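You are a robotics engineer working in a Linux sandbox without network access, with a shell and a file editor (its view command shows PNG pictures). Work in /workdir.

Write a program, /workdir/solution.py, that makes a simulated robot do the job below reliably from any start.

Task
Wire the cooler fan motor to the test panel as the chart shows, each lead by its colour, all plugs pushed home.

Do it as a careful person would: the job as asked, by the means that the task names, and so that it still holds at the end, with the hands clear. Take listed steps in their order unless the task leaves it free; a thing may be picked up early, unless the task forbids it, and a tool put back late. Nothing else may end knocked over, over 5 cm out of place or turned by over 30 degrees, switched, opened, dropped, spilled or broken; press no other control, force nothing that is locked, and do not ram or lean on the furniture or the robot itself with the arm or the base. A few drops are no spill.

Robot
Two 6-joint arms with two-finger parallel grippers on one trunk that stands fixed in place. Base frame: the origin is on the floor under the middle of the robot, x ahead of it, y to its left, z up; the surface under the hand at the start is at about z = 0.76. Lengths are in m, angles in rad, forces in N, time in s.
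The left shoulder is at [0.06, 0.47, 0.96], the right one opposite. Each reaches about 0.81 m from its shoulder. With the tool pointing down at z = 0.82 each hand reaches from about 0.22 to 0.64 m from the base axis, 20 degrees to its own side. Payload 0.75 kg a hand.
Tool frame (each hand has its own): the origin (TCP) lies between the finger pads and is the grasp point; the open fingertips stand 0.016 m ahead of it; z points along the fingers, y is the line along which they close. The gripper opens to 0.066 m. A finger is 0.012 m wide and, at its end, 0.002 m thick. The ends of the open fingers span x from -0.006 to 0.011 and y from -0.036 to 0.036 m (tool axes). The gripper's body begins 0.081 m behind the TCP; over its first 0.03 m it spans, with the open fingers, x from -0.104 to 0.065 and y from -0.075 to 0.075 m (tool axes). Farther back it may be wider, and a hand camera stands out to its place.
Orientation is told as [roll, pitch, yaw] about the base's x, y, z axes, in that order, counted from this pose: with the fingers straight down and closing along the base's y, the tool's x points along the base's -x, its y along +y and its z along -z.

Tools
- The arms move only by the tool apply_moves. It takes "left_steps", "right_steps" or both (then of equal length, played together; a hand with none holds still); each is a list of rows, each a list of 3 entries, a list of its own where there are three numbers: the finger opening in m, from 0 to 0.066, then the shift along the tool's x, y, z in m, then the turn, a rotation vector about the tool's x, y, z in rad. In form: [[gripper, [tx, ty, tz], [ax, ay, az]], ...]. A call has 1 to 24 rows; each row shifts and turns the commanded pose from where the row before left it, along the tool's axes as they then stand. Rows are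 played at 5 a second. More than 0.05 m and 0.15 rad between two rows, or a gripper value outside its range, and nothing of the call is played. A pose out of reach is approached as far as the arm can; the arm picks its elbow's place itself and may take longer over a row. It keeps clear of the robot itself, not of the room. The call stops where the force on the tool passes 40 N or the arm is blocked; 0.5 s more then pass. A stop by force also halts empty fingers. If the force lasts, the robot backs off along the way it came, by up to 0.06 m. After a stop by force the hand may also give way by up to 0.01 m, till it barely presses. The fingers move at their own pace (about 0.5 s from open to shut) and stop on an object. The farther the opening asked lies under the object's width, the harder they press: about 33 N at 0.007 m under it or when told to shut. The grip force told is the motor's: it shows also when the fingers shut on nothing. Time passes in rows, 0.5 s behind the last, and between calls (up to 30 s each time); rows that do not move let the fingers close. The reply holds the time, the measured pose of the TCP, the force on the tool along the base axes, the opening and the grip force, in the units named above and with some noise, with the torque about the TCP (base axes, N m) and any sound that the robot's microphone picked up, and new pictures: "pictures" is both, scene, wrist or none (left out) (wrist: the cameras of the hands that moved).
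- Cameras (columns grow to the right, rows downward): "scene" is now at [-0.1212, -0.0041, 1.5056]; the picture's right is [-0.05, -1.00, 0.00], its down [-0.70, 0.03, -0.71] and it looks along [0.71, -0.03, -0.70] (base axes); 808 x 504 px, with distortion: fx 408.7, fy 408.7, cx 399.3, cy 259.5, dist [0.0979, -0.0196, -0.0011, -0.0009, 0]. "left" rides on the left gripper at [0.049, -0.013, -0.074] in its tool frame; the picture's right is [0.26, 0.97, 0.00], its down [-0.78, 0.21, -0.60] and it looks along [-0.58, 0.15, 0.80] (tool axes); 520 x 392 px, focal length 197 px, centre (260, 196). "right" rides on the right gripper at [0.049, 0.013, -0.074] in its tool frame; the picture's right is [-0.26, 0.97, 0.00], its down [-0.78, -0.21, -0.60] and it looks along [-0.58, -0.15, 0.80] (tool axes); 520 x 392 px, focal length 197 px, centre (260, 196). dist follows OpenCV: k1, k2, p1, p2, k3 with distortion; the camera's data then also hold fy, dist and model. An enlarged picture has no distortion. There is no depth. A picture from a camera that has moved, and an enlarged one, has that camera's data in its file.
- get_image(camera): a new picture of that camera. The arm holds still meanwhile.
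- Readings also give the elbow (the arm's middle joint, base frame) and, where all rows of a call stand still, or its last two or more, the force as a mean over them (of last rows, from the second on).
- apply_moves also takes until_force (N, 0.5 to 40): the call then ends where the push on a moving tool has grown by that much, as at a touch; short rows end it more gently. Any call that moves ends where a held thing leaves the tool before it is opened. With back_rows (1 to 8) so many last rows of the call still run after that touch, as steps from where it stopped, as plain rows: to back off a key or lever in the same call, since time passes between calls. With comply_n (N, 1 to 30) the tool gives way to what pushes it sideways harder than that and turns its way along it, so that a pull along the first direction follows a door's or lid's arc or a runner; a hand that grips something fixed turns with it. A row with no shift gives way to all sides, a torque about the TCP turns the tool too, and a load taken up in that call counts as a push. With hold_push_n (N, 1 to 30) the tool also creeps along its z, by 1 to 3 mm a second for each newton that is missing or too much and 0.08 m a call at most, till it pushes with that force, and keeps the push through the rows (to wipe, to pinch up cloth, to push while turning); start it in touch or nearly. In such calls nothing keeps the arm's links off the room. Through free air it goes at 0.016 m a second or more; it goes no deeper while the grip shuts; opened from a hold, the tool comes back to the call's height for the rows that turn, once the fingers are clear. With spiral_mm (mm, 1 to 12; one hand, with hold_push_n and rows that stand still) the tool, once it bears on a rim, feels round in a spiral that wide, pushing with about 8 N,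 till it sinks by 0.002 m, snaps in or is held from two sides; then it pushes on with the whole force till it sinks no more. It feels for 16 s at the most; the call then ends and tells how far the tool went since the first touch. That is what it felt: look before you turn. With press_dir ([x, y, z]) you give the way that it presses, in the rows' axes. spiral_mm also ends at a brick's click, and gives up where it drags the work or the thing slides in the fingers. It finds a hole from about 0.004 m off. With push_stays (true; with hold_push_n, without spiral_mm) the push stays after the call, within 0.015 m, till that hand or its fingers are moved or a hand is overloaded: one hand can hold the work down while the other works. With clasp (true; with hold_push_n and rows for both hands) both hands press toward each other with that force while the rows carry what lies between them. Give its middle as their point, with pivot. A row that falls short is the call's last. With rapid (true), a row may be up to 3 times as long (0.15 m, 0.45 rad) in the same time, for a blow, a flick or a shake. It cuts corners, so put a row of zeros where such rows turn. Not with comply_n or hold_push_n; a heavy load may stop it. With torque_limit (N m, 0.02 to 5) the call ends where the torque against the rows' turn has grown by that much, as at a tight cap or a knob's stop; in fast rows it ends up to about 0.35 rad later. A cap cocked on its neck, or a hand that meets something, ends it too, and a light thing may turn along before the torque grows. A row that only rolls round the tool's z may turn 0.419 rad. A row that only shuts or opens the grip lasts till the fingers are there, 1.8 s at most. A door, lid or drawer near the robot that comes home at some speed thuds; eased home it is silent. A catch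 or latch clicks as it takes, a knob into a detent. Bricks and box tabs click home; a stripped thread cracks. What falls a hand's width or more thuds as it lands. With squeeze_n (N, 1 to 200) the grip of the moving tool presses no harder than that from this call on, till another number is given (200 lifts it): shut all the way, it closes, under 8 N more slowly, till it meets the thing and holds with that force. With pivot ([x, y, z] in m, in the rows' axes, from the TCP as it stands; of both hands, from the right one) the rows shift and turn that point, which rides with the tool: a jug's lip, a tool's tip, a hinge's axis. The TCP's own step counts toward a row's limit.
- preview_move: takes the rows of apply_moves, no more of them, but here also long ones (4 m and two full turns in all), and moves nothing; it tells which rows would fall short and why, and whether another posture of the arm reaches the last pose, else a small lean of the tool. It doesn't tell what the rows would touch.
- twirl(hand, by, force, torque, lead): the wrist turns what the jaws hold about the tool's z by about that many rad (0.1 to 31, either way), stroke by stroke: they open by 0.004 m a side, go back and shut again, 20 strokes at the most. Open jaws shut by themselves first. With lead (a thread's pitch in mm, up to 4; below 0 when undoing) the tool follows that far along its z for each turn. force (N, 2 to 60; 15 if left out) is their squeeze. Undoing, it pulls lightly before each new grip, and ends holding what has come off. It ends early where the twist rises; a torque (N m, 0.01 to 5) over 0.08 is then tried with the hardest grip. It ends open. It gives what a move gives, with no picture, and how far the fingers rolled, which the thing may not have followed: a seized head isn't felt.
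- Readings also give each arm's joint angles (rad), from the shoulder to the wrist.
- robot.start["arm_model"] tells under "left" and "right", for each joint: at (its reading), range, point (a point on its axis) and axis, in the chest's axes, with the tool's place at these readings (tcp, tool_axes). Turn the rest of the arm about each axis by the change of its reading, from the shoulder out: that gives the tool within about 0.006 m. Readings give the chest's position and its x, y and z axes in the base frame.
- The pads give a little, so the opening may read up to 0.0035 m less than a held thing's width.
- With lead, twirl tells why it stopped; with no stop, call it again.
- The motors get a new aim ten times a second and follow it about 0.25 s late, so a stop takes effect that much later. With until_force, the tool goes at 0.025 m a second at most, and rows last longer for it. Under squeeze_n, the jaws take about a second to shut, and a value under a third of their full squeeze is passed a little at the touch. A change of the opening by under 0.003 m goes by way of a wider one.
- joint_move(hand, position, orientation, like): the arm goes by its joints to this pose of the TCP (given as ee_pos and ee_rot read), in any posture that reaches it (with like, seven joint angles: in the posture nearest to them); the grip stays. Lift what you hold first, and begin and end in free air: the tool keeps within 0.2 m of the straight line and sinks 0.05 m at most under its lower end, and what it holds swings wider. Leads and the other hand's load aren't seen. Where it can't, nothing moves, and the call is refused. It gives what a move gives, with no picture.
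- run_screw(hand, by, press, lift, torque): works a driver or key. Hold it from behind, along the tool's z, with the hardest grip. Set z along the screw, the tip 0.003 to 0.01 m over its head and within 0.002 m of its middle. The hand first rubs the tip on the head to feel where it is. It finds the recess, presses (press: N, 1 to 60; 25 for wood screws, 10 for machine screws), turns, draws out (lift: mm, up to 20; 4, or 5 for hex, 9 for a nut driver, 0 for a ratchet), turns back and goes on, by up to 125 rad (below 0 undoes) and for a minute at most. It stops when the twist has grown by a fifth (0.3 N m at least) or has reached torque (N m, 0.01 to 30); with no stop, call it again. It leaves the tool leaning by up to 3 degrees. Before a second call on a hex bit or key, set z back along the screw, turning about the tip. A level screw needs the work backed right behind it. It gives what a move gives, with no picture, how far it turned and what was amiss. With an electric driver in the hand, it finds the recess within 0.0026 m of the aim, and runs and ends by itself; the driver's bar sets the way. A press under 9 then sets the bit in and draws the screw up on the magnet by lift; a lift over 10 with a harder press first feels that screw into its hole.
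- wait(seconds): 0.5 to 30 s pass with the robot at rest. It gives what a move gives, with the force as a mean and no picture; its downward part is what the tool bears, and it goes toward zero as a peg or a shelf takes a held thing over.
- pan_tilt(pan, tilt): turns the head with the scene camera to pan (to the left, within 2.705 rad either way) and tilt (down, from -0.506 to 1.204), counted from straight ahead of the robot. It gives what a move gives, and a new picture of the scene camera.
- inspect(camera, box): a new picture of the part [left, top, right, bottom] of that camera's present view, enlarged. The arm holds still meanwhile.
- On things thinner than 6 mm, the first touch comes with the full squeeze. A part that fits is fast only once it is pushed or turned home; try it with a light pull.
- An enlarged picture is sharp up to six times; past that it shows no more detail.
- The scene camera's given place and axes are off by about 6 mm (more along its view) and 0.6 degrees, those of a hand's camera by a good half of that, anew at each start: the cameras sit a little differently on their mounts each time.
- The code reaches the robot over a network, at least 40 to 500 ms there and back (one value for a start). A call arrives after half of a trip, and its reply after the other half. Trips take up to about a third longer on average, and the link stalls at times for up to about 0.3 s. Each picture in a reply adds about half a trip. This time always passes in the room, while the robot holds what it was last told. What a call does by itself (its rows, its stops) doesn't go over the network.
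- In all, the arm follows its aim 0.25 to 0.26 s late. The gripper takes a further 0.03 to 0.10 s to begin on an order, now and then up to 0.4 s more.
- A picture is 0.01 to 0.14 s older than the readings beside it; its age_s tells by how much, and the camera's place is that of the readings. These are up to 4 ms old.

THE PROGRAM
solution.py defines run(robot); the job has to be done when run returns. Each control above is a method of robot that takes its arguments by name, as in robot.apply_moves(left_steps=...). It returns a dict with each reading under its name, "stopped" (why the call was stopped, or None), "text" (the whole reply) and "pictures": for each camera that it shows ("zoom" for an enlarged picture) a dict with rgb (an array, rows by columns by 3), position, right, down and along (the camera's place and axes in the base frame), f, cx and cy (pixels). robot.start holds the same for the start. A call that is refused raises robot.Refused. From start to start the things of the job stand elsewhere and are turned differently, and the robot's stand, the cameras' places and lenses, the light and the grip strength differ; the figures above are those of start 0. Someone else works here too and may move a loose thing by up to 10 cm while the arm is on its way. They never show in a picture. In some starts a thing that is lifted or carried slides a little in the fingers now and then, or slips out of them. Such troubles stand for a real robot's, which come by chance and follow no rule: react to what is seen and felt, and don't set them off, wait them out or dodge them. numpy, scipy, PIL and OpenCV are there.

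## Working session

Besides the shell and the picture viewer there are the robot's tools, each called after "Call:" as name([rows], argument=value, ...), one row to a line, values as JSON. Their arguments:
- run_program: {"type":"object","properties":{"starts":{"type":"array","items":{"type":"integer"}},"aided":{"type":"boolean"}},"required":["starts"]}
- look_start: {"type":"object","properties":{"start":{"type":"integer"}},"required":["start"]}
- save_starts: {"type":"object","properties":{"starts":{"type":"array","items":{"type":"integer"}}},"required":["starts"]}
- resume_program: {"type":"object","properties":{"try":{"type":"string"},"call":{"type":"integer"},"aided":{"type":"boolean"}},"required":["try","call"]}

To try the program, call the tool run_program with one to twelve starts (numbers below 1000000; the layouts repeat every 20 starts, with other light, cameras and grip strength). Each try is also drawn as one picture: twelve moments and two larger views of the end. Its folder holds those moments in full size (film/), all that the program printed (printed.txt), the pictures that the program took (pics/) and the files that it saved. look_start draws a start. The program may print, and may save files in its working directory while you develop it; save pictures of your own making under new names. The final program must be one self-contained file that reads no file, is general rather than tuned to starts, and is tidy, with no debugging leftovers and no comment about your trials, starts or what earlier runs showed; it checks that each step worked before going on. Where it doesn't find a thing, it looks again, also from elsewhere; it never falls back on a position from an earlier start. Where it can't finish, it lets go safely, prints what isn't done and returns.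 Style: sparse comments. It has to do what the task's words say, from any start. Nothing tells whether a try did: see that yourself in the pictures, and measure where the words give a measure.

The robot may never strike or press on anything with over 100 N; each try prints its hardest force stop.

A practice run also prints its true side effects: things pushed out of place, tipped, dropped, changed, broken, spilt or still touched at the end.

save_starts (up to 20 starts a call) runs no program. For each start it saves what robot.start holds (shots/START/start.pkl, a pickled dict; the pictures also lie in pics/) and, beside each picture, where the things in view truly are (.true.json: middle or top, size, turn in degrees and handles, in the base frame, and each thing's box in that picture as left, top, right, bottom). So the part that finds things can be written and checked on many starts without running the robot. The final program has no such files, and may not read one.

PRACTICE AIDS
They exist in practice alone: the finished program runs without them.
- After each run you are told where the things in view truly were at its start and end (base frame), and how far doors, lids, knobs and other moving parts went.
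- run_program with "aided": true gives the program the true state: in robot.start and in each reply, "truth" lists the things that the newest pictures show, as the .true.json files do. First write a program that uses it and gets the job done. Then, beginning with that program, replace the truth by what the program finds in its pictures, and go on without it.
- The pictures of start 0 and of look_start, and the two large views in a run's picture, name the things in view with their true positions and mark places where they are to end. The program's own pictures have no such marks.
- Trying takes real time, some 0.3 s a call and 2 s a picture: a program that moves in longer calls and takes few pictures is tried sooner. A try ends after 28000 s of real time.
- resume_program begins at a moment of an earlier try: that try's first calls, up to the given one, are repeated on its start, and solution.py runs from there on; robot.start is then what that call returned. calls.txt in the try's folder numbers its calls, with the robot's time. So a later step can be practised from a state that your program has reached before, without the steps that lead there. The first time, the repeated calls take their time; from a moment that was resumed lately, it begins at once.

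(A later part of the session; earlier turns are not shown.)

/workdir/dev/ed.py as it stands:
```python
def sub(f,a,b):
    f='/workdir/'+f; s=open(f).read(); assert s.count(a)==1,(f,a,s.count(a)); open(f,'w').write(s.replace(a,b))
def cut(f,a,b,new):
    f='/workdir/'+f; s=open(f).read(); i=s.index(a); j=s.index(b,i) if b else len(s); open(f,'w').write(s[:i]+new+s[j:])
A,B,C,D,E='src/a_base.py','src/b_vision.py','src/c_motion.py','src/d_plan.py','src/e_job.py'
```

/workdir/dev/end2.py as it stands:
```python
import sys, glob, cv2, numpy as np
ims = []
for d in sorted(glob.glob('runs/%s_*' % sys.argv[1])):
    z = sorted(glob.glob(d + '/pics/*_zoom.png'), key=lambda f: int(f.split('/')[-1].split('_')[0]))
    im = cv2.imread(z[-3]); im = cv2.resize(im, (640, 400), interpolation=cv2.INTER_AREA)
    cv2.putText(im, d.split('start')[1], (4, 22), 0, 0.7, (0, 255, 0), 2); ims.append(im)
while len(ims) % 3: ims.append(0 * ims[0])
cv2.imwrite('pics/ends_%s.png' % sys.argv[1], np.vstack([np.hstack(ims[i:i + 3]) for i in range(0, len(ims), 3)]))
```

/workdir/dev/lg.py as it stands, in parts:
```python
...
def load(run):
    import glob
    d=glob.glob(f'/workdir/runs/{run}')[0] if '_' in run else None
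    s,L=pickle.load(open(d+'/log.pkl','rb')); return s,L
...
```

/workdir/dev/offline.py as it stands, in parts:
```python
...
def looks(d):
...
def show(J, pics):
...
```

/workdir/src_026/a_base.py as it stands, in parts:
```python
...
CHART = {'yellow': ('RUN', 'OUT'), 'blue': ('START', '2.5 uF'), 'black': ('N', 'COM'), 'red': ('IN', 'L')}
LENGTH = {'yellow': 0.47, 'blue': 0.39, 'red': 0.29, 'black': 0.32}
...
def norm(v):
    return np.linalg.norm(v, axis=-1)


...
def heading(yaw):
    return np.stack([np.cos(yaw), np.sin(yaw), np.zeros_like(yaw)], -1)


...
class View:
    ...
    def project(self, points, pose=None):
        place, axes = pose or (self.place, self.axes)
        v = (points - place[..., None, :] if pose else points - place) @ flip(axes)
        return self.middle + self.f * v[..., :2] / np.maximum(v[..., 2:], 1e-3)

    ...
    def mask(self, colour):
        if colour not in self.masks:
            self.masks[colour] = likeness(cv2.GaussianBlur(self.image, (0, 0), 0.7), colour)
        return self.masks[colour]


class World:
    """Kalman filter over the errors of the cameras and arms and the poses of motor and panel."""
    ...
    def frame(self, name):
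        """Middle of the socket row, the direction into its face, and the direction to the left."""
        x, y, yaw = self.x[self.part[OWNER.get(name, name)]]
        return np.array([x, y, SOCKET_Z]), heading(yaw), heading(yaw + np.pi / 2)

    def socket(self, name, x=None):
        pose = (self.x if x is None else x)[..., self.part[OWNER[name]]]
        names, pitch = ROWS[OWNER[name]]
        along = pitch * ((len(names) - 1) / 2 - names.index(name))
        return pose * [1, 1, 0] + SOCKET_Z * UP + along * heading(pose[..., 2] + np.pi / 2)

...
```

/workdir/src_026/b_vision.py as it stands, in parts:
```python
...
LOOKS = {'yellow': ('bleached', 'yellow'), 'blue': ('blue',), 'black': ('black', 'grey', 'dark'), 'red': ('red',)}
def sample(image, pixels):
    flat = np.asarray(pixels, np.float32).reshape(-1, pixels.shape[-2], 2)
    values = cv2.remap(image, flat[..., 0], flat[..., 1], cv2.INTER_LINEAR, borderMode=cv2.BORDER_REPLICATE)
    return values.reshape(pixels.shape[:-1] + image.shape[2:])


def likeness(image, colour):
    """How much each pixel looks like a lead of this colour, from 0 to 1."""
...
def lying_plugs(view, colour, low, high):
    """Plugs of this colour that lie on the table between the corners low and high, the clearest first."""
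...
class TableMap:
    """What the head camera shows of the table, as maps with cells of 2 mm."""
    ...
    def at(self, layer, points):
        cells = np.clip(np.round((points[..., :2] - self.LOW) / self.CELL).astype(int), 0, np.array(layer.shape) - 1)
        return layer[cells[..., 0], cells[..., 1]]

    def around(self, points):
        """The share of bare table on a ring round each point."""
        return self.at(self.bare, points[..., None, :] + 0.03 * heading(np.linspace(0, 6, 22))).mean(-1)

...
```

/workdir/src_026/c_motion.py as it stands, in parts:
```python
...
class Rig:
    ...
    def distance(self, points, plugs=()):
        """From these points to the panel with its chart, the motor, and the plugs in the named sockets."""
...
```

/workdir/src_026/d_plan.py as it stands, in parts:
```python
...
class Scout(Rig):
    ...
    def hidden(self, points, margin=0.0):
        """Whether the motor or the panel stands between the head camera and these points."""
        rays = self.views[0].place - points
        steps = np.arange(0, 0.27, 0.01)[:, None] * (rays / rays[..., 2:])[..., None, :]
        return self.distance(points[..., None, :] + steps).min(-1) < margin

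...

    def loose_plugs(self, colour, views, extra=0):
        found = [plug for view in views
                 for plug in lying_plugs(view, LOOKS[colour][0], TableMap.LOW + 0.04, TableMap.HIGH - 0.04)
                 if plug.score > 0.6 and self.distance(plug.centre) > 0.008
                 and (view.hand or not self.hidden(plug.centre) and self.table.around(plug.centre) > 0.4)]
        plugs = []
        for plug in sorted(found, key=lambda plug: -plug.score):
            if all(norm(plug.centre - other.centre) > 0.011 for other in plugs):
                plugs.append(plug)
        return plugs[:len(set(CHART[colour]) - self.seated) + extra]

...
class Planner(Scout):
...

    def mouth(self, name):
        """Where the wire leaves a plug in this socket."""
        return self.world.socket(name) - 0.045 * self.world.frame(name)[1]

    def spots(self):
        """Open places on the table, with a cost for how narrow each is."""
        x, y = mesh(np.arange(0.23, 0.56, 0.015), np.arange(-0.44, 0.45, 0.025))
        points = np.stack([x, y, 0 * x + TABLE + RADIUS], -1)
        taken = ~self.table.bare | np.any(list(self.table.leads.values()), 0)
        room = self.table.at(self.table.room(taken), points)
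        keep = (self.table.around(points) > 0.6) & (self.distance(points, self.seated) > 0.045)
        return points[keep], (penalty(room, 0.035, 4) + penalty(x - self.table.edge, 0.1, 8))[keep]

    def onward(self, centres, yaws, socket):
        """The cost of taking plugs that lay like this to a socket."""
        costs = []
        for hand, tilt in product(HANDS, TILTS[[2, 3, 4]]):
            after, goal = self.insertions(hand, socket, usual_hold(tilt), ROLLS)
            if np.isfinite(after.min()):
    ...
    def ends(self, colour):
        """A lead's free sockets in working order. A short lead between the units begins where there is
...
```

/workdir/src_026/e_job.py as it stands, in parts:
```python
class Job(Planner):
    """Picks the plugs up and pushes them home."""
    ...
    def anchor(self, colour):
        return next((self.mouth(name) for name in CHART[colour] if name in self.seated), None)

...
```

```bash
cd /workdir && cat runs/027_start183/printed.txt; sed -n 455,500p runs/027_start183/calls.txt | cut -c1-150; ls runs/027_start183/pics | sort -n | awk -F_ '$1>460 && $1<500' | grep png | tr '\n' ' '; ls runs | tail -70 | tr '\n' ' '
```

```text
the red plug is not where it was seen
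455 794.1 s apply_moves
456 797.2 s apply_moves
457 797.6 s get_image
458 799.7 s apply_moves
459 800.1 s inspect
460 801.7 s apply_moves
461 802.0 s inspect
462 803.6 s apply_moves
463 804.9 s apply_moves
464 806.2 s apply_moves
465 807.5 s apply_moves
466 808.8 s apply_moves
467 810.1 s apply_moves
468 811.4 s apply_moves
469 812.7 s apply_moves
470 814.0 s apply_moves
471 815.2 s apply_moves
472 816.5 s apply_moves
473 817.8 s apply_moves
474 819.1 s apply_moves
475 820.4 s apply_moves
476 821.7 s apply_moves
477 823.0 s apply_moves
478 824.3 s apply_moves
479 825.5 s apply_moves
480 826.9 s apply_moves
481 828.3 s apply_moves
482 829.6 s apply_moves
483 831.3 s apply_moves
484 833.0 s apply_moves
485 837.3 s apply_moves
486 837.7 s inspect
487 838.3 s inspect
488 838.9 s inspect
489 845.2 s apply_moves
490 845.6 s inspect
491 847.5 s apply_moves
492 847.9 s inspect
493 850.6 s apply_moves
494 851.9 s apply_moves
495 853.7 s apply_moves
496 854.1 s inspect
497 857.0 s apply_moves
498 857.4 s get_image
499 859.5 s apply_moves
500 859.8 s inspect
469_zoom.png 470_zoom.png 471_zoom.png 475_zoom.png 478_zoom.png 479_zoom.png 480_zoom.png 482_left.png 486_zoom.png 488_zoom.png 020_start114 020_start115 020_start116 021_start104 021_start121 021_start122 021_start123 021_start129 021_start130 021_start131 021_start133 021_start134 021_start136 022_start140 022_start141 022_start142 022_start143 022_start144 022_start145 022_start146 022_start147 022_start148 022_start149 022_start150 022_start151 023_start150 024_start152 024_start153 024_start154 024_start155 024_start156 024_start157 024_start158 024_start159 024_start160 024_start161 024_start162 024_start163 025_start140 025_start145 025_start147 025_start150 025_start153 025_start156 025_start158 025_start162 026_start164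 026_start165 026_start166 026_start167 026_start168 026_start169 026_start170 026_start171 026_start172 026_start173 026_start174 026_start175 027_start176 027_start177 027_start178 027_start179 027_start180 027_start181 027_start182 027_start183 027_start189 027_start190 027_start194 027_start202 
```

```bash
cd /workdir && python3 - <<'E'
import json,glob
for f in sorted(glob.glob('runs/027_start183/pics/*.json'), key=lambda f:int(f.split('/')[-1].split('_')[0])):
    n=int(f.split('/')[-1].split('_')[0])
    if n>415:
        j=json.load(open(f)); print(f.split('/')[-1], [round(x,3) for x in j['position']], {k:v for k,v in j.items() if k in('time','clock','age_s')})
E
grep -n -v apply_moves runs/027_start183/calls.txt | sed -n '/69[0-9]\.[0-9] s/,$p' | cut -d: -f2 | head -60 | tr '\n' ';'
```

```text
422_zoom.json [-0.128, -0.0, 1.495] {'age_s': 0.029}
423_zoom.json [-0.128, -0.0, 1.495] {'age_s': 0.034}
424_zoom.json [-0.128, -0.0, 1.495] {'age_s': 0.042}
427_zoom.json [0.237, -0.344, 0.893] {'age_s': 0.031}
429_zoom.json [0.24, -0.344, 0.85] {'age_s': 0.047}
433_zoom.json [0.239, -0.344, 0.873] {'age_s': 0.028}
438_right.json [0.203, -0.071, 0.876] {'age_s': 0.017}
440_zoom.json [0.211, -0.068, 0.859] {'age_s': 0.035}
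442_zoom.json [0.221, -0.072, 0.859] {'age_s': 0.034}
469_zoom.json [-0.128, -0.0, 1.495] {'age_s': 0.027}
470_zoom.json [-0.128, -0.0, 1.495] {'age_s': 0.019}
471_zoom.json [-0.128, -0.0, 1.495] {'age_s': 0.047}
475_zoom.json [0.626, -0.476, 0.901] {'age_s': 0.018}
478_zoom.json [-0.128, -0.0, 1.495] {'age_s': 0.03}
479_zoom.json [-0.128, -0.0, 1.495] {'age_s': 0.048}
480_zoom.json [-0.128, -0.0, 1.495] {'age_s': 0.023}
482_left.json [0.212, 0.142, 0.997] {'age_s': 0.046}
486_zoom.json [0.249, -0.076, 0.892] {'age_s': 0.023}
488_zoom.json [0.251, -0.079, 0.878] {'age_s': 0.036}
500_zoom.json [0.187, -0.067, 0.861] {'age_s': 0.045}
509_right.json [0.203, -0.073, 0.883] {'age_s': 0.042}
511_zoom.json [0.213, -0.07, 0.867] {'age_s': 0.016}
513_zoom.json [0.223, -0.071, 0.869] {'age_s': 0.019}
538_zoom.json [-0.128, -0.0, 1.495] {'age_s': 0.049}
539_zoom.json [-0.128, -0.0, 1.495] {'age_s': 0.04}
540_zoom.json [-0.128, -0.0, 1.495] {'age_s': 0.046}
543_zoom.json [0.248, -0.174, 0.887] {'age_s': 0.024}
545_zoom.json [0.246, -0.172, 0.843] {'age_s': 0.034}
549_zoom.json [0.244, -0.176, 0.864] {'age_s': 0.036}
551_right.json [0.195, -0.119, 0.864] {'age_s': 0.045}
553_zoom.json [0.2, -0.113, 0.849] {'age_s': 0.046}
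555_zoom.json [0.212, -0.114, 0.851] {'age_s': 0.028}
576_zoom.json [-0.128, -0.0, 1.495] {'age_s': 0.019}
577_zoom.json [-0.128, -0.0, 1.495] {'age_s': 0.021}
578_zoom.json [-0.128, -0.0, 1.495] {'age_s': 0.033}
603_zoom.json [-0.128, -0.0, 1.495] {'age_s': 0.043}
604_zoom.json [-0.128, -0.0, 1.495] {'age_s': 0.048}
605_zoom.json [-0.128, -0.0, 1.495] {'age_s': 0.02}
626_zoom.json [-0.128, -0.0, 1.495] {'age_s': 0.031}
627_zoom.json [-0.128, -0.0, 1.495] {'age_s': 0.046}
628_zoom.json [-0.128, -0.0, 1.495] {'age_s': 0.018}
```

```bash
cd /workdir && nproc && cat > dev/fp.py <<'E'
import os; os.environ['OMP_NUM_THREADS']='1'; os.environ['OPENBLAS_NUM_THREADS']='1'
exec(open('/workdir/dev/offline.py').read())
cv2.setNumThreads(1)
from multiprocessing import Pool
def one(d):
    J = Job(R); out = []
    try:
        L = looks(d)
    except Exception as e:
        return []
    for k, (n, pics) in enumerate(L):
        try:
            show(J, pics)
        except Exception as e:
            continue
        if k % 2 == 0: continue
        for c in CHART:
            for rank, p in enumerate(J.loose_plugs(c, J.views, 6)):
                v = max(J.views, key=lambda v: -norm(v.project(p.centre) - v.middle * 0 - np.array(v.image.shape[1::-1]) / 2))
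                u = v.project(p.centre)
                crop = cv2.getRectSubPix(v.image.astype(np.uint8), (110, 110), (float(u[0]), float(u[1])))
                a = J.anchor(c)
                out.append(dict(d=d, n=n, k=k, c=c, rank=rank, free=len(J.ends(c)), p=p.centre, axis=p.axis, score=p.score, around=J.table.around(p.centre),
                                room=J.table.at(J.table.room(J.table.things), p.centre), reach=None if a is None else norm(a - p.centre) - LENGTH[c], crop=crop))
    return out
if __name__ == '__main__':
    D = sorted(sum((glob.glob(f'runs/{r}_start*') for r in sys.argv[2:]), []))
    with Pool(os.cpu_count()) as P: res = sum(P.map(one, D, 1), [])
    pickle.dump(res, open(sys.argv[1], 'wb')); print(len(res))
E
time python3 dev/fp.py dev/fp_a.pkl 026 027; python3 dev/end2.py 027
```

```text
2
753
real	5m41.731s
user	10m43.284s
sys	0m15.342s
```

```bash
cd /workdir && cat > /tmp/f1.py <<'E'
import pickle, numpy as np, cv2
R = pickle.load(open('dev/fp_a.pkl','rb'))
S = [r for r in R if r['rank']>=r['free'] or r['score']<0.72 or (r['reach'] or -1)>0 or r['room']<0.03]
print(len(S))
S.sort(key=lambda r:(r['c'], r['score']))
tiles=[]
for i,r in enumerate(S):
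    t=np.ascontiguousarray(r['crop'][...,::-1]); t=cv2.copyMakeBorder(t,0,26,0,2,cv2.BORDER_CONSTANT)
    cv2.putText(t,f"{i} {r['d'][-3:]} {r['c'][:3]} {r['score']:.2f} {r['rank']}/{r['free']}",(1,120),0,0.3,(255,255,255))
    cv2.putText(t,f"a{r['around']:.2f} r{r['room']*1000:.0f} {'' if r['reach'] is None else int(r['reach']*1000)}",(1,132),0,0.33,(255,255,255))
    cv2.circle(t,(55,55),2,(0,255,0),-1)
    tiles.append(t)
W=14
while len(tiles)%W: tiles.append(0*tiles[0])
cv2.imwrite('pics/fp.png',np.vstack([np.hstack(tiles[i:i+W]) for i in range(0,len(tiles),W)]))
T=[r for r in R if r['rank']<r['free']]
print(np.percentile([r['score'] for r in T],[0,1,5,10,50]), np.percentile([r['room'] for r in T],[0,1,5,10,50]), np.percentile([r['reach'] for r in T if r['reach'] is not None],[50,90,99,100]))
E
python3 /tmp/f1.py
```

```text
183
[0.60182774 0.70041171 0.88591984 0.92328132 0.97803195] [0.         0.         0.0504886  0.0647574  0.13869967] [-0.21535652 -0.16527744 -0.15283432 -0.1522364 ]
```

View /workdir/pics/fp.png

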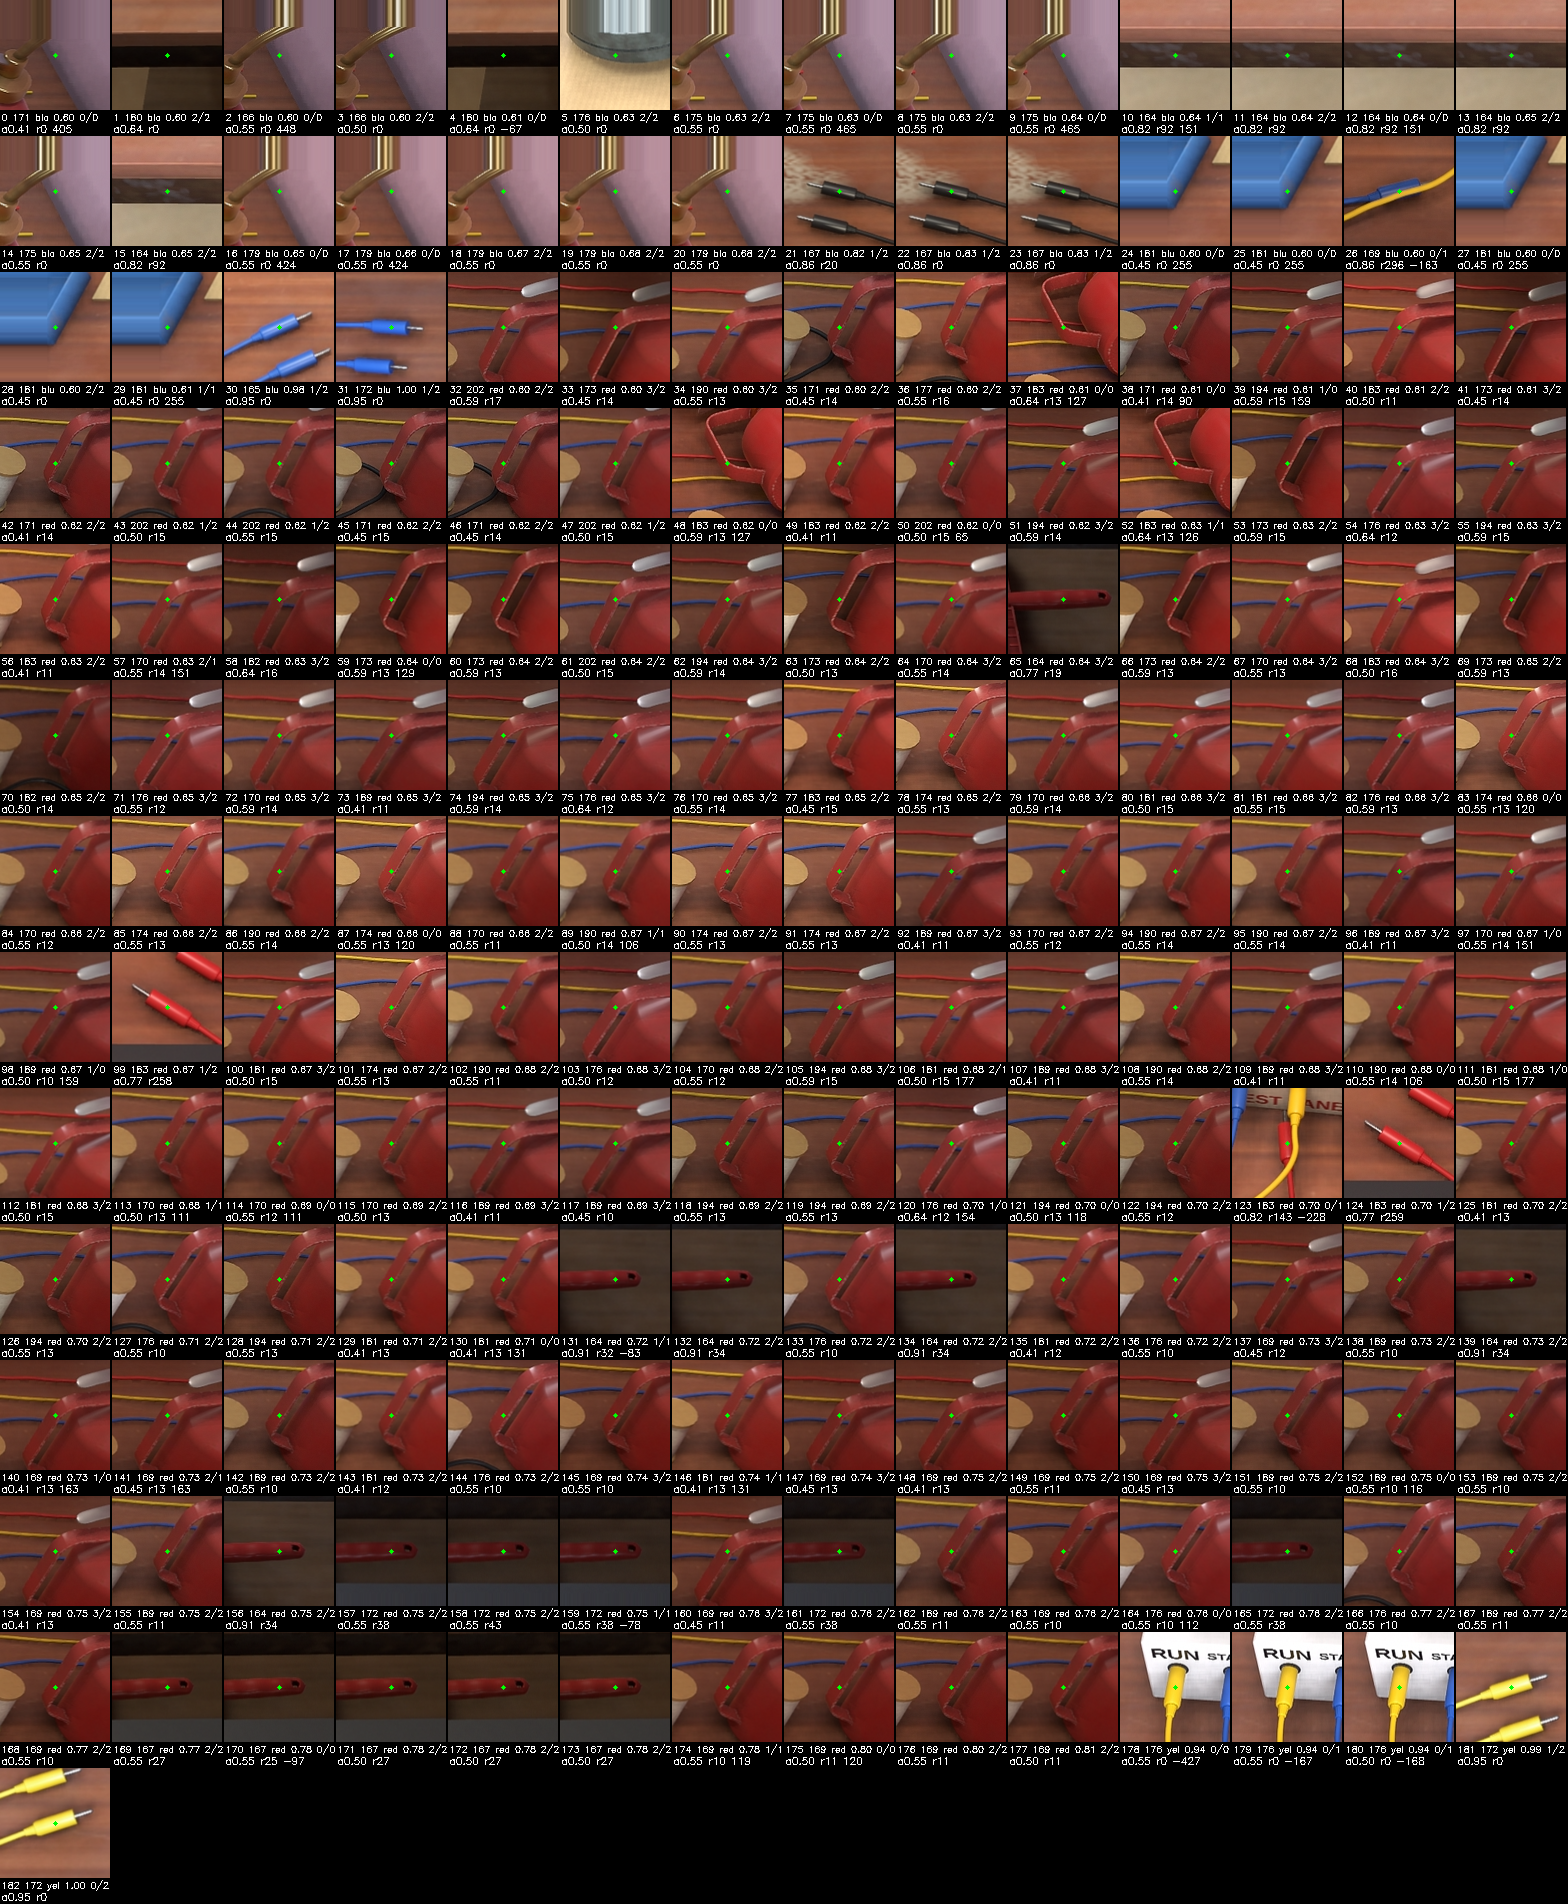

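View /workdir/pics/ends_027.png

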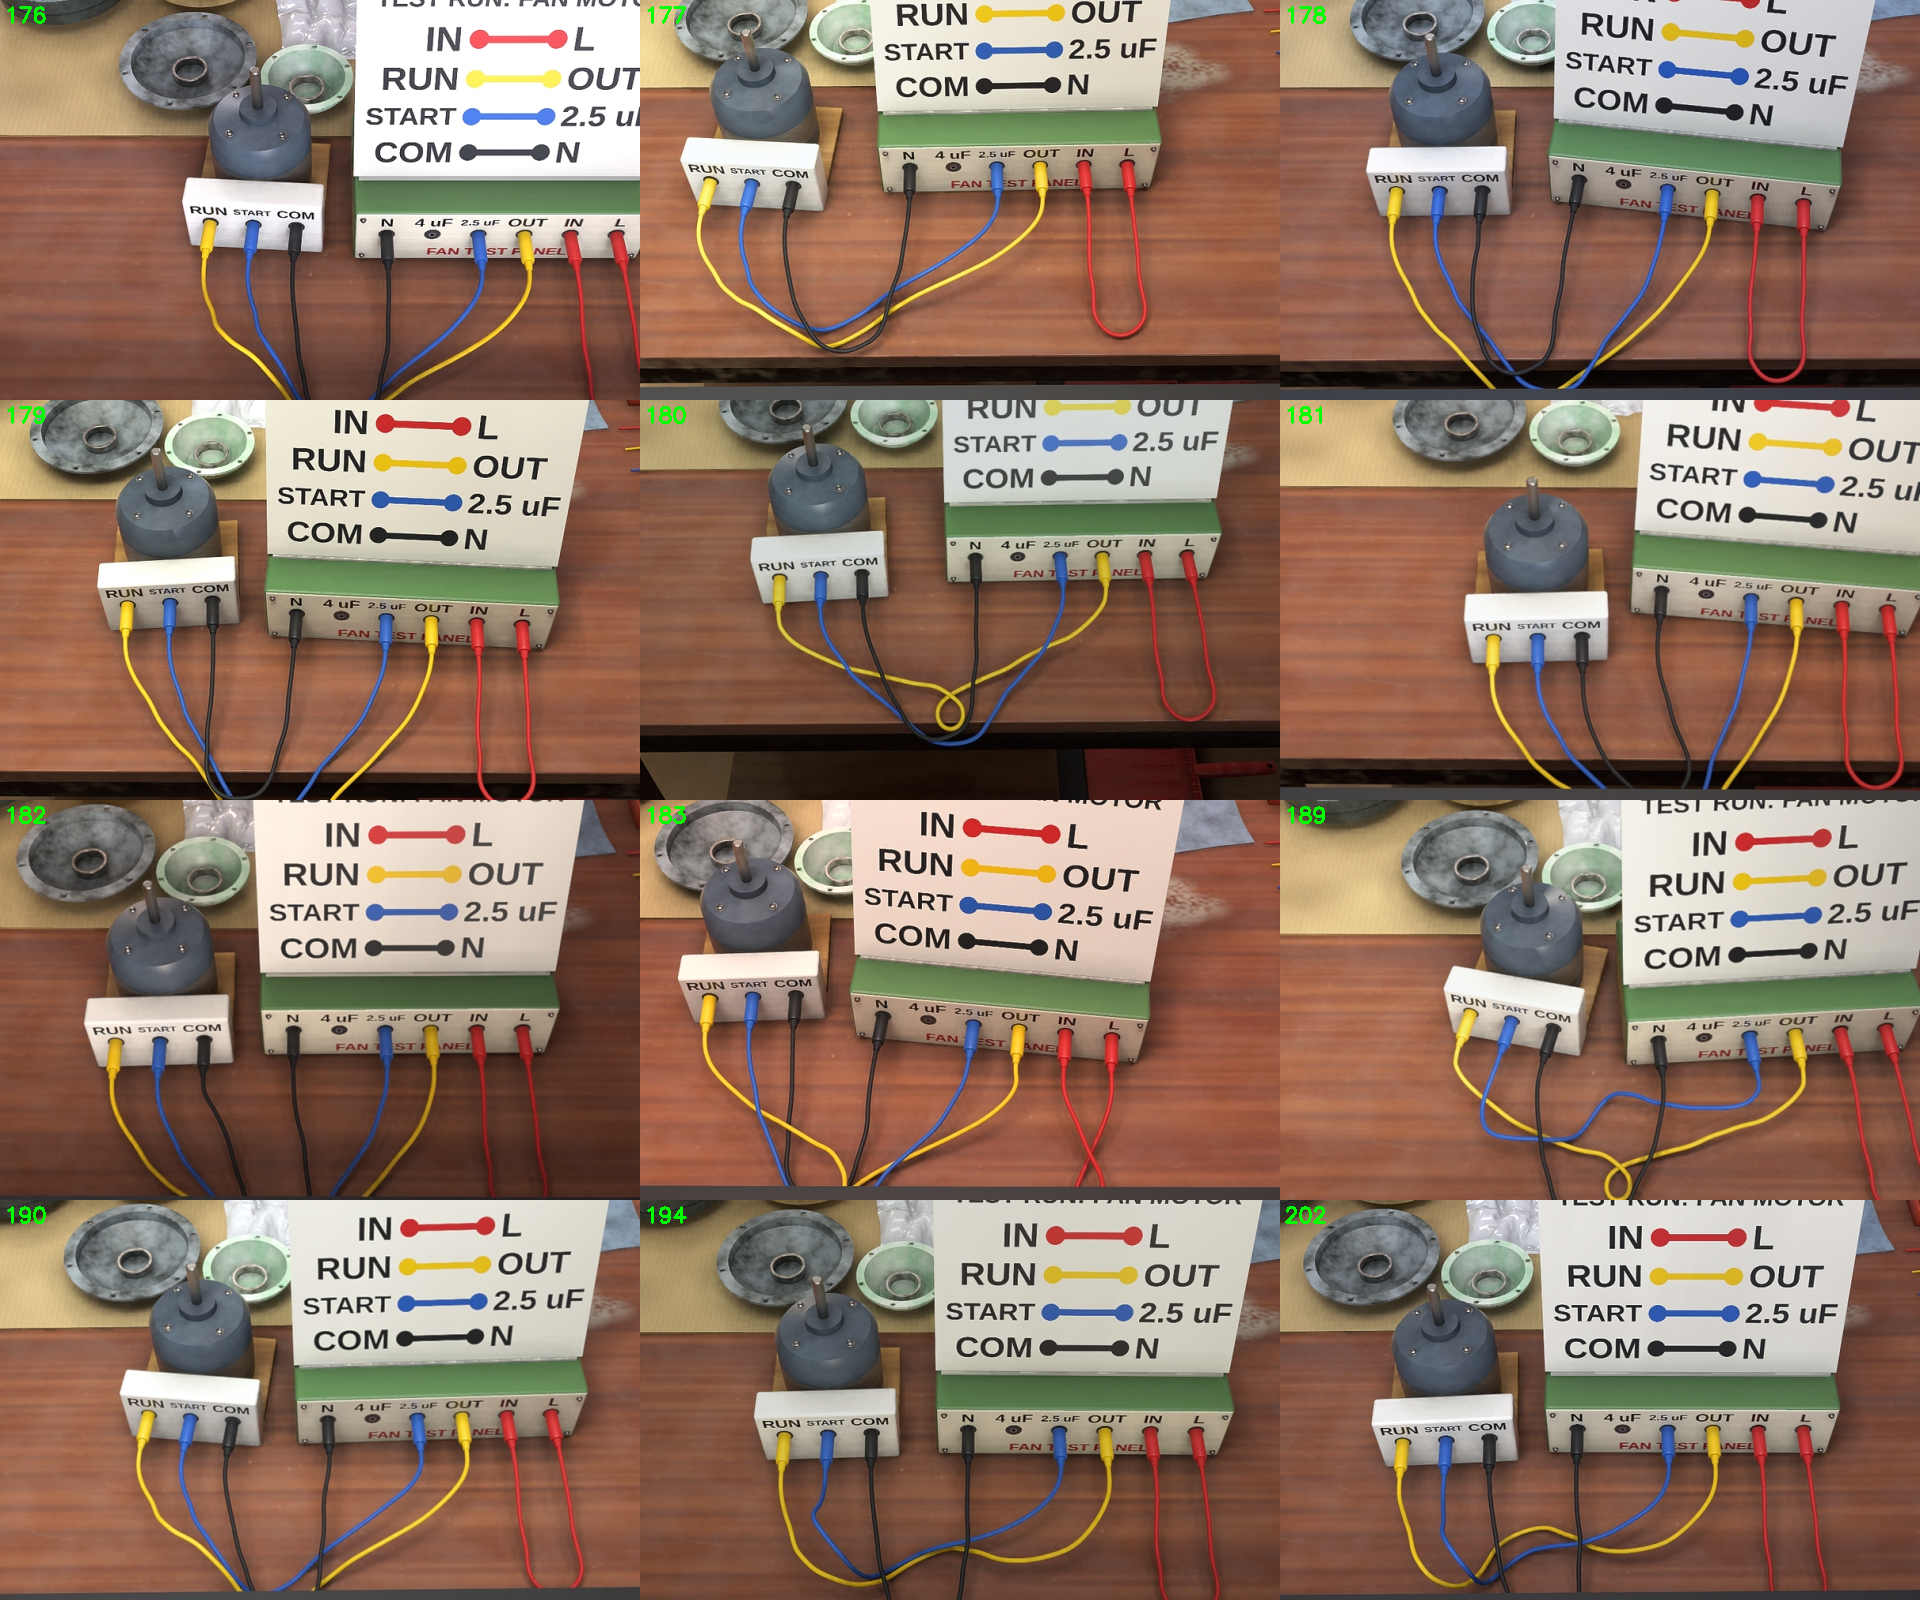

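```bash
cd /workdir && cat > /tmp/f2.py <<'E'
exec(open('dev/offline.py').read())
R_ = pickle.load(open('dev/fp_a.pkl','rb'))
import collections
rows=collections.defaultdict(list)
for r in R_:
    if r['c']=='black': continue
    m=likeness(cv2.GaussianBlur(r['crop'].astype(np.float32),(0,0),0.7), r['c'])
    d=norm(r['p']-np.array([-0.125,0,1.5])); s=1150/d/1000
    a=np.linspace(0,2*np.pi,40,endpoint=False)
    f=[sample(m,55+k*s*np.stack([np.cos(a),0.82*np.sin(a)],-1)).mean() for k in (22,30,36)]
    kind='true' if r['rank']<r['free'] and not (r['c']=='red' and r['p'][1]<-0.35 and r['p'][0]>0.42) else 'floor' if r['p'][0]<0.25 else 'false'
    rows[kind].append(f+[r['around'],r['score'],r['p'][0],r['p'][1]])
    if kind=='floor': print(r['d'],r['p'],r['score'])
for k,v in rows.items():
    print(k,len(v)); print(np.percentile(v,[0,1,5,50,95,99,100],axis=0))
for d in ('026_start164','026_start167','026_start172','027_start180','027_start177','027_start183'):
    J=Job(R); show(J,looks('runs/'+d)[1][1]); print(d,J.table.edge)
E
python3 /tmp/f2.py
```

```text
runs/026_start167 [ 0.242 -0.228  0.766] 0.7791283310252577
runs/026_start167 [ 0.242 -0.229  0.766] 0.7705161999433469
runs/026_start167 [ 0.242 -0.229  0.766] 0.7802153409320265
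runs/026_start167 [ 0.242 -0.229  0.766] 0.7793925033958748
runs/026_start167 [ 0.242 -0.229  0.766] 0.777740147363388
runs/026_start172 [ 0.232 -0.226  0.766] 0.7539445903778497
runs/026_start172 [ 0.233 -0.225  0.766] 0.7563445181443107
runs/026_start172 [ 0.233 -0.224  0.766] 0.7635158705240515
runs/026_start172 [ 0.233 -0.224  0.766] 0.75282775223936
runs/026_start172 [ 0.233 -0.225  0.766] 0.7548178833111594
true 411
[[ 0.     0.014  0.002  0.5    0.602  0.151 -0.398]
 [ 0.048  0.016  0.003  0.636  0.749  0.159 -0.398]
 [ 0.05   0.025  0.01   0.818  0.919  0.237 -0.392]
 [ 0.07   0.03   0.025  0.955  0.99   0.334 -0.235]
 [ 0.08   0.049  0.074  1.     1.     0.485  0.344]
 [ 0.086  0.05   0.147  1.     1.     0.521  0.36 ]
 [ 0.093  0.151  0.225  1.     1.     0.552  0.375]]
false 139
[[ 0.075  0.025  0.025  0.409  0.601  0.264 -0.592]
 [ 0.122  0.087  0.075  0.409  0.602  0.264 -0.592]
 [ 0.29   0.283  0.295  0.409  0.605  0.344 -0.592]
 [ 0.378  0.404  0.385  0.545  0.673  0.555 -0.525]
 [ 0.466  0.465  0.436  0.636  0.766  0.604 -0.282]
 [ 0.564  0.475  0.458  0.909  0.806  0.635  0.643]
 [ 0.567  0.475  0.461  0.909  0.936  0.635  0.644]]
floor 10
[[ 0.102  0.077  0.057  0.5    0.753  0.232 -0.229]
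 [ 0.102  0.077  0.057  0.5    0.753  0.232 -0.229]
 [ 0.103  0.077  0.058  0.5    0.753  0.232 -0.229]
 [ 0.106  0.088  0.065  0.545  0.767  0.237 -0.227]
 [ 0.108  0.096  0.071  0.545  0.78   0.242 -0.224]
 [ 0.109  0.096  0.071  0.545  0.78   0.242 -0.224]
 [ 0.109  0.096  0.071  0.545  0.78   0.242 -0.224]]
026_start164 0.3280000000000002
026_start167 0.28800000000000014
026_start172 0.28200000000000014
027_start180 0.28400000000000014
027_start177 0.2460000000000001
027_start183 0.21800000000000008
```

```bash
cd /workdir && cat > /tmp/e1.py <<'E'
from ed import *
sub(D, '''    def loose_plugs(self, colour, views, extra=0):
        found = [plug for view in views
                 for plug in lying_plugs(view, LOOKS[colour][0], TableMap.LOW + 0.04, TableMap.HIGH - 0.04)
                 if plug.score > 0.6 and self.distance(plug.centre) > 0.008
                 and (view.hand or not self.hidden(plug.centre) and self.table.around(plug.centre) > 0.4)]
''', '''    def mouth(self, name):
        """Where the wire leaves a plug in this socket."""
        return self.world.socket(name) - 0.045 * self.world.frame(name)[1]

    def credible(self, view, colour, point):
        """Whether a loose plug can lie here: on the open table, within its lead's reach, and not
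        as part of a larger thing of its colour."""
        rings = point + np.multiply.outer((0.022, 0.036), heading(np.linspace(0, 6.1, 40)))
        alone = sample(view.mask(colour), view.project(rings)).mean(1).min() < 0.2
        near = all(norm(point - self.mouth(name)) < LENGTH[colour] + 0.04 for name in self.seated & set(CHART[colour]))
        shown = view.hand or point[0] > self.table.edge and self.table.around(point) > 0.4 and not self.hidden(point)
        return alone and near and shown and self.distance(point) > 0.008

    def loose_plugs(self, colour, views, extra=0):
        found = [plug for view in views
                 for plug in lying_plugs(view, LOOKS[colour][0], TableMap.LOW + 0.04, TableMap.HIGH - 0.04)
                 if plug.score > 0.6 and self.credible(view, colour, plug.centre)]
''')
sub(D, '''    def mouth(self, name):
        """Where the wire leaves a plug in this socket."""
        return self.world.socket(name) - 0.045 * self.world.frame(name)[1]

    def spots(self):''', '''    def spots(self):''')
E
PYTHONPATH=dev python3 /tmp/e1.py && cat > dev/fp.py <<'E'
import os; os.environ['OMP_NUM_THREADS']='1'; os.environ['OPENBLAS_NUM_THREADS']='1'
exec(open('/workdir/dev/offline.py').read())
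cv2.setNumThreads(1)
from multiprocessing import Pool
def one(d):
    J = Job(R); out = []
    try:
        L = looks(d)
    except Exception as e:
        return []
    for k, (n, pics) in enumerate(L):
        try:
            show(J, pics)
        except Exception as e:
            continue
        for c in CHART:
            if not (len(J.ends(c)) == 1 or k % 4 == 1 and J.ends(c)): continue
            for v in J.views:
              for p in lying_plugs(v, LOOKS[c][0], TableMap.LOW + 0.04, TableMap.HIGH - 0.04):
                if not (p.score > 0.6 and J.distance(p.centre) > 0.008 and not J.hidden(p.centre) and J.table.around(p.centre) > 0.4): continue
                u = v.project(p.centre)
                crop = cv2.getRectSubPix(v.image.astype(np.uint8), (110, 110), (float(u[0]), float(u[1])))
                a = J.anchor(c)
                rings = p.centre + np.multiply.outer((0.022, 0.036), heading(np.linspace(0, 6.1, 40)))
                out.append(dict(d=d, n=n, k=k, c=c, ok=J.credible(v, c, p.centre), free=len(J.ends(c)), p=p.centre, axis=p.axis, score=p.score, around=J.table.around(p.centre),
                                ring=sample(v.mask(c), v.project(rings)).mean(1).min(), edge=p.centre[0] - J.table.edge, reach=None if a is None else norm(a - p.centre) - LENGTH[c], crop=crop))
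    return out
if __name__ == '__main__':
    D = sorted(sum((glob.glob(f'runs/{r}_start*') for r in sys.argv[2:]), []))
    with Pool(os.cpu_count()) as P: res = sum(P.map(one, D, 1), [])
    pickle.dump(res, open(sys.argv[1], 'wb')); print(len(res))
E
time python3 dev/fp.py dev/fp_b.pkl 024 025 026 027
```

```text
1297
real	7m48.268s
user	14m41.377s
sys	0m20.474s
```

```bash
cd /workdir && cat > /tmp/f1.py <<'E'
import pickle, numpy as np, cv2
R = pickle.load(open('dev/fp_b.pkl','rb'))
# best of each cluster
R.sort(key=lambda r:(-int(bool(r['ok'])),-r['score']))
U=[]
for r in R:
    if not any(u['d']==r['d'] and u['c']==r['c'] and (u['n']==r['n'] or bool(u['ok'])==bool(r['ok'])) and np.linalg.norm(u['p']-r['p'])<0.011 for u in U): U.append(r)
print(len(U))
can=lambda r: r['c']=='red' and r['p'][1]<-0.42 and r['p'][0]>0.4
S = [r for r in U if not r['ok'] and not can(r)] + [r for r in U if r['ok'] and (r['score']<0.85 or r['ring']>0.11 or r['edge']<0.015 or can(r))]
print(len(S), 'can rejected', sum(can(r) and not r['ok'] for r in U), min(r['ring'] for r in R if can(r)))
tiles=[]
for i,r in enumerate(S):
    t=np.ascontiguousarray(r['crop'][...,::-1]); t=cv2.copyMakeBorder(t,0,26,0,12,cv2.BORDER_CONSTANT)
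    cv2.putText(t,f"{r['d'][-3:]} {r['c'][:3]} {r['score']:.2f} f{r['free']} {'' if r['reach'] is None else int(r['reach']*1000)}",(1,120),0,0.31,(255,255,255))
    cv2.putText(t,f"a{r['around']:.2f} r{r['ring']:.2f} e{r['edge']*1000:.0f}",(1,132),0,0.33,(255,255,255))
    cv2.circle(t,(55,55),2,(0,255,0) if r['ok'] else (255,0,255),-1)
    cv2.circle(t,(8,8),6,(0,255,0) if r['ok'] else (255,0,255),-1)
    tiles.append(t)
W=12
while len(tiles)%W: tiles.append(0*tiles[0])
cv2.imwrite('pics/fp.png',np.vstack([np.hstack(tiles[i:i+W]) for i in range(0,len(tiles),W)]))
E
python3 /tmp/f1.py
```

```text
530
39 can rejected 43 0.26504764
```

View /workdir/pics/fp.png

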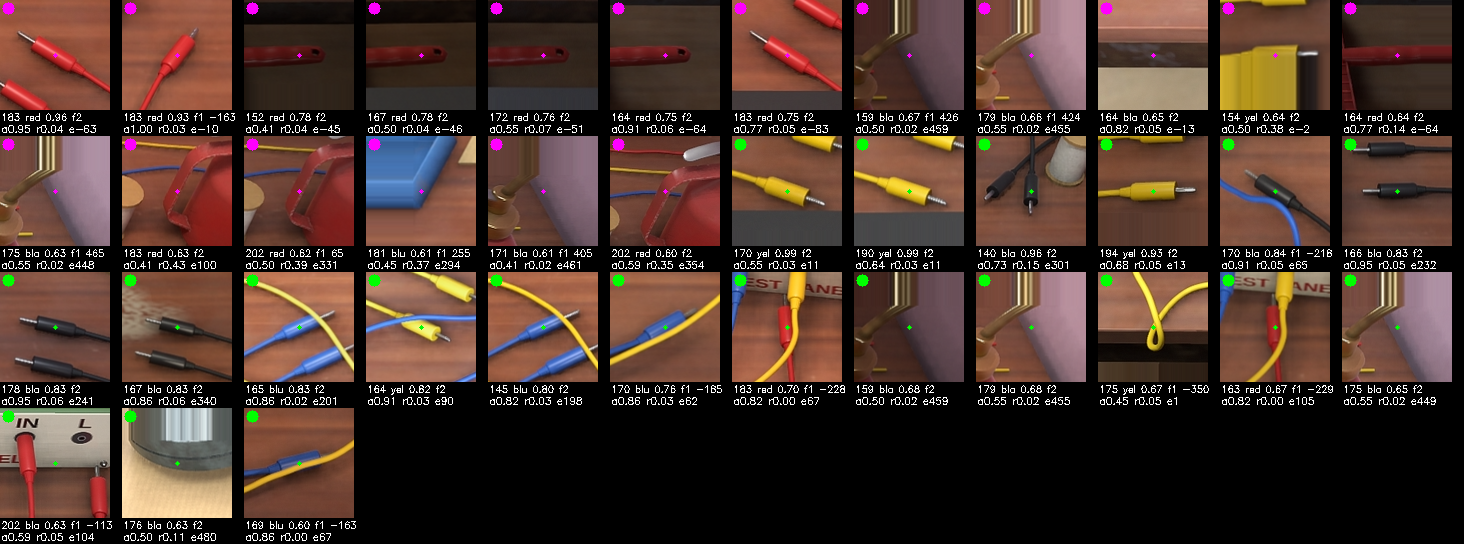

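```bash
cd /workdir && cat > /tmp/e2.py <<'E'
from ed import *
cut(D, '    def credible(self', '    def loose_plugs(self', '''    def credible(self, view, colour, plug):
        """Whether this is a loose plug on the open table, within its lead's reach. A poor fit must also
        stand apart from larger things of its colour."""
        point = plug.centre
        rings = point + np.multiply.outer((0.022, 0.036), heading(np.linspace(0, 6.1, 40)))
        apart = sample(view.mask(colour), view.project(rings)).mean(1).min() < 0.2
        enough = 0.6 if apart and (view.hand or point[0] > self.table.edge) else 0.87
        near = all(norm(point - self.mouth(name)) < LENGTH[colour] + 0.04 for name in self.seated & set(CHART[colour]))
        shown = view.hand or not self.hidden(point) and self.table.around(point) > 0.4
        return plug.score > enough and near and shown and self.distance(point) > 0.008

''')
sub(D, "if plug.score > 0.6 and self.credible(view, colour, plug.centre)]", "if self.credible(view, colour, plug)]")
E
PYTHONPATH=dev python3 /tmp/e2.py && sed -n '/def mouth/,/def visit/p' src/d_plan.py && cat > /tmp/o2.py <<'E'
exec(open('dev/offline.py').read())
for d in ('027_start183','024_start163','027_start182'):
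    J = Job(R)
    for n, pics in looks('runs/'+d)[:3]:
        show(J, pics); print(d, n, J.world.x[:12])
E
python3 /tmp/o2.py
```

```text
    def mouth(self, name):
        """Where the wire leaves a plug in this socket."""
        return self.world.socket(name) - 0.045 * self.world.frame(name)[1]

    def credible(self, view, colour, plug):
        """Whether this is a loose plug on the open table, within its lead's reach. A poor fit must also
        stand apart from larger things of its colour."""
        point = plug.centre
        rings = point + np.multiply.outer((0.022, 0.036), heading(np.linspace(0, 6.1, 40)))
        apart = sample(view.mask(colour), view.project(rings)).mean(1).min() < 0.2
        enough = 0.6 if apart and (view.hand or point[0] > self.table.edge) else 0.87
        near = all(norm(point - self.mouth(name)) < LENGTH[colour] + 0.04 for name in self.seated & set(CHART[colour]))
        shown = view.hand or not self.hidden(point) and self.table.around(point) > 0.4
        return plug.score > enough and near and shown and self.distance(point) > 0.008

    def loose_plugs(self, colour, views, extra=0):
        found = [plug for view in views
                 for plug in lying_plugs(view, LOOKS[colour][0], TableMap.LOW + 0.04, TableMap.HIGH - 0.04)
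                 if self.credible(view, colour, plug)]
        plugs = []
        for plug in sorted(found, key=lambda plug: -plug.score):
            if all(norm(plug.centre - other.centre) > 0.011 for other in plugs):
                plugs.append(plug)
        return plugs[:len(set(CHART[colour]) - self.seated) + extra]

    def visit(self, hand, points, yaw, dip, far, cost):
027_start183 5 [ 0.001  0.    -0.003 -0.     0.002  0.     0.334 -0.024 -0.182  0.37   0.194  0.043]
027_start183 27 [ 0.001  0.    -0.003 -0.001  0.002  0.     0.335 -0.024 -0.182  0.37   0.194  0.044]
027_start183 65 [-0.025  0.01  -0.006  0.175 -0.036 -0.333  0.335 -0.066 -0.455  0.37   0.194  0.044]
024_start163 4 [ 0.001  0.001 -0.003 -0.003  0.002  0.001  0.329 -0.023 -0.175  0.363  0.195  0.048]
024_start163 21 [ 0.001  0.001 -0.004 -0.003  0.002  0.001  0.329 -0.023 -0.175  0.363  0.195  0.048]
024_start163 51 [ 0.001  0.001 -0.004 -0.005  0.002  0.001  0.342 -0.04   0.007  0.363  0.195  0.05 ]
027_start182 5 [-0.     0.     0.001 -0.    -0.001  0.001  0.328 -0.082 -0.007  0.311  0.145  0.035]
027_start182 26 [-0.     0.     0.    -0.001 -0.001  0.001  0.328 -0.082 -0.007  0.311  0.145  0.035]
027_start182 62 [ 0.     0.     0.001 -0.001  0.001  0.002  0.342 -0.093  0.171  0.31   0.145  0.035]
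```

```bash
cd /workdir && cat > /tmp/o2.py <<'E'
exec(open('dev/offline.py').read())
J = Job(R)
L=looks('runs/027_start183')
old=World.learn
def learn(self, view, found, noise=0.0002):
    old(self, view, found, noise); print('  learn', {k:tuple(int(x) for x in v) for k,v in found.items()}, self.x[:12])
World.learn=learn
for n, pics in L[:3]:
    print(n); show(J, pics); print(J.seated)
E
python3 /tmp/o2.py
```

```text
5
  learn {'N': (294, 288), '4 uF': (351, 297), 'OUT': (466, 315), '2.5 uF': (408, 306), 'IN': (525, 324), 'L': (585, 333)} [ 0.001 -0.    -0.003  0.     0.002 -0.     0.334 -0.024 -0.183  0.     0.     0.   ]
  learn {'4 uF': (716, 297), '2.5 uF': (773, 306), 'N': (659, 288)} [ 0.001 -0.    -0.003  0.     0.002  0.     0.334 -0.024 -0.183  0.     0.     0.   ]
  learn {'IN': (158, 324), 'L': (218, 333), '2.5 uF': (42, 306), 'OUT': (99, 315)} [ 0.001  0.    -0.003 -0.     0.002  0.     0.334 -0.024 -0.182  0.     0.     0.   ]
  learn {'RUN': (83, 272), 'COM': (193, 268), 'START': (138, 270)} [ 0.001 -0.    -0.003  0.     0.002  0.     0.334 -0.024 -0.182  0.37   0.194  0.043]
  learn {'COM': (558, 268), 'RUN': (448, 272), 'START': (503, 270)} [ 0.001  0.    -0.003 -0.     0.002  0.     0.334 -0.024 -0.182  0.37   0.194  0.043]
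set()
27
  learn {'IN': (525, 324), 'N': (294, 288), '4 uF': (351, 297), 'L': (585, 333), 'OUT': (466, 315), '2.5 uF': (408, 306)} [ 0.001  0.    -0.003 -0.     0.002  0.     0.334 -0.024 -0.182  0.37   0.194  0.043]
  learn {'2.5 uF': (773, 306), 'N': (659, 288), '4 uF': (716, 297)} [ 0.001  0.    -0.003 -0.     0.002  0.     0.334 -0.024 -0.182  0.37   0.194  0.043]
  learn {'L': (218, 333), 'IN': (158, 324), 'OUT': (100, 315), '2.5 uF': (42, 306)} [ 0.001  0.    -0.003 -0.001  0.002  0.     0.334 -0.024 -0.182  0.37   0.194  0.043]
  learn {'RUN': (83, 272), 'COM': (193, 268), 'START': (138, 270)} [ 0.001  0.    -0.003 -0.     0.002  0.     0.334 -0.024 -0.182  0.37   0.194  0.043]
  learn {'COM': (558, 268), 'RUN': (448, 272), 'START': (503, 270)} [ 0.001  0.    -0.003 -0.001  0.002  0.     0.335 -0.024 -0.182  0.37   0.194  0.044]
set()
65
  learn {'2.5 uF': (431, 295), '4 uF': (372, 295), 'N': (314, 295), 'OUT': (489, 296), 'IN': (547, 296), 'L': (606, 296)} [ 0.001  0.    -0.003 -0.001  0.002  0.     0.347 -0.041 -0.003  0.37   0.194  0.044]
  learn {'2.5 uF': (737, 295), '4 uF': (679, 295), 'OUT': (796, 295)} [-0.07   0.062 -0.12   0.002 -0.251 -0.392  0.437 -0.163 -0.4    0.557  0.065 -0.34 ]
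  learn {'4 uF': (7, 295), '2.5 uF': (64, 295), 'OUT': (122, 296), 'IN': (181, 296), 'L': (239, 296)} [-0.025  0.01  -0.006  0.175 -0.036 -0.333  0.335 -0.066 -0.455  0.471  0.174 -0.395]
set()
```

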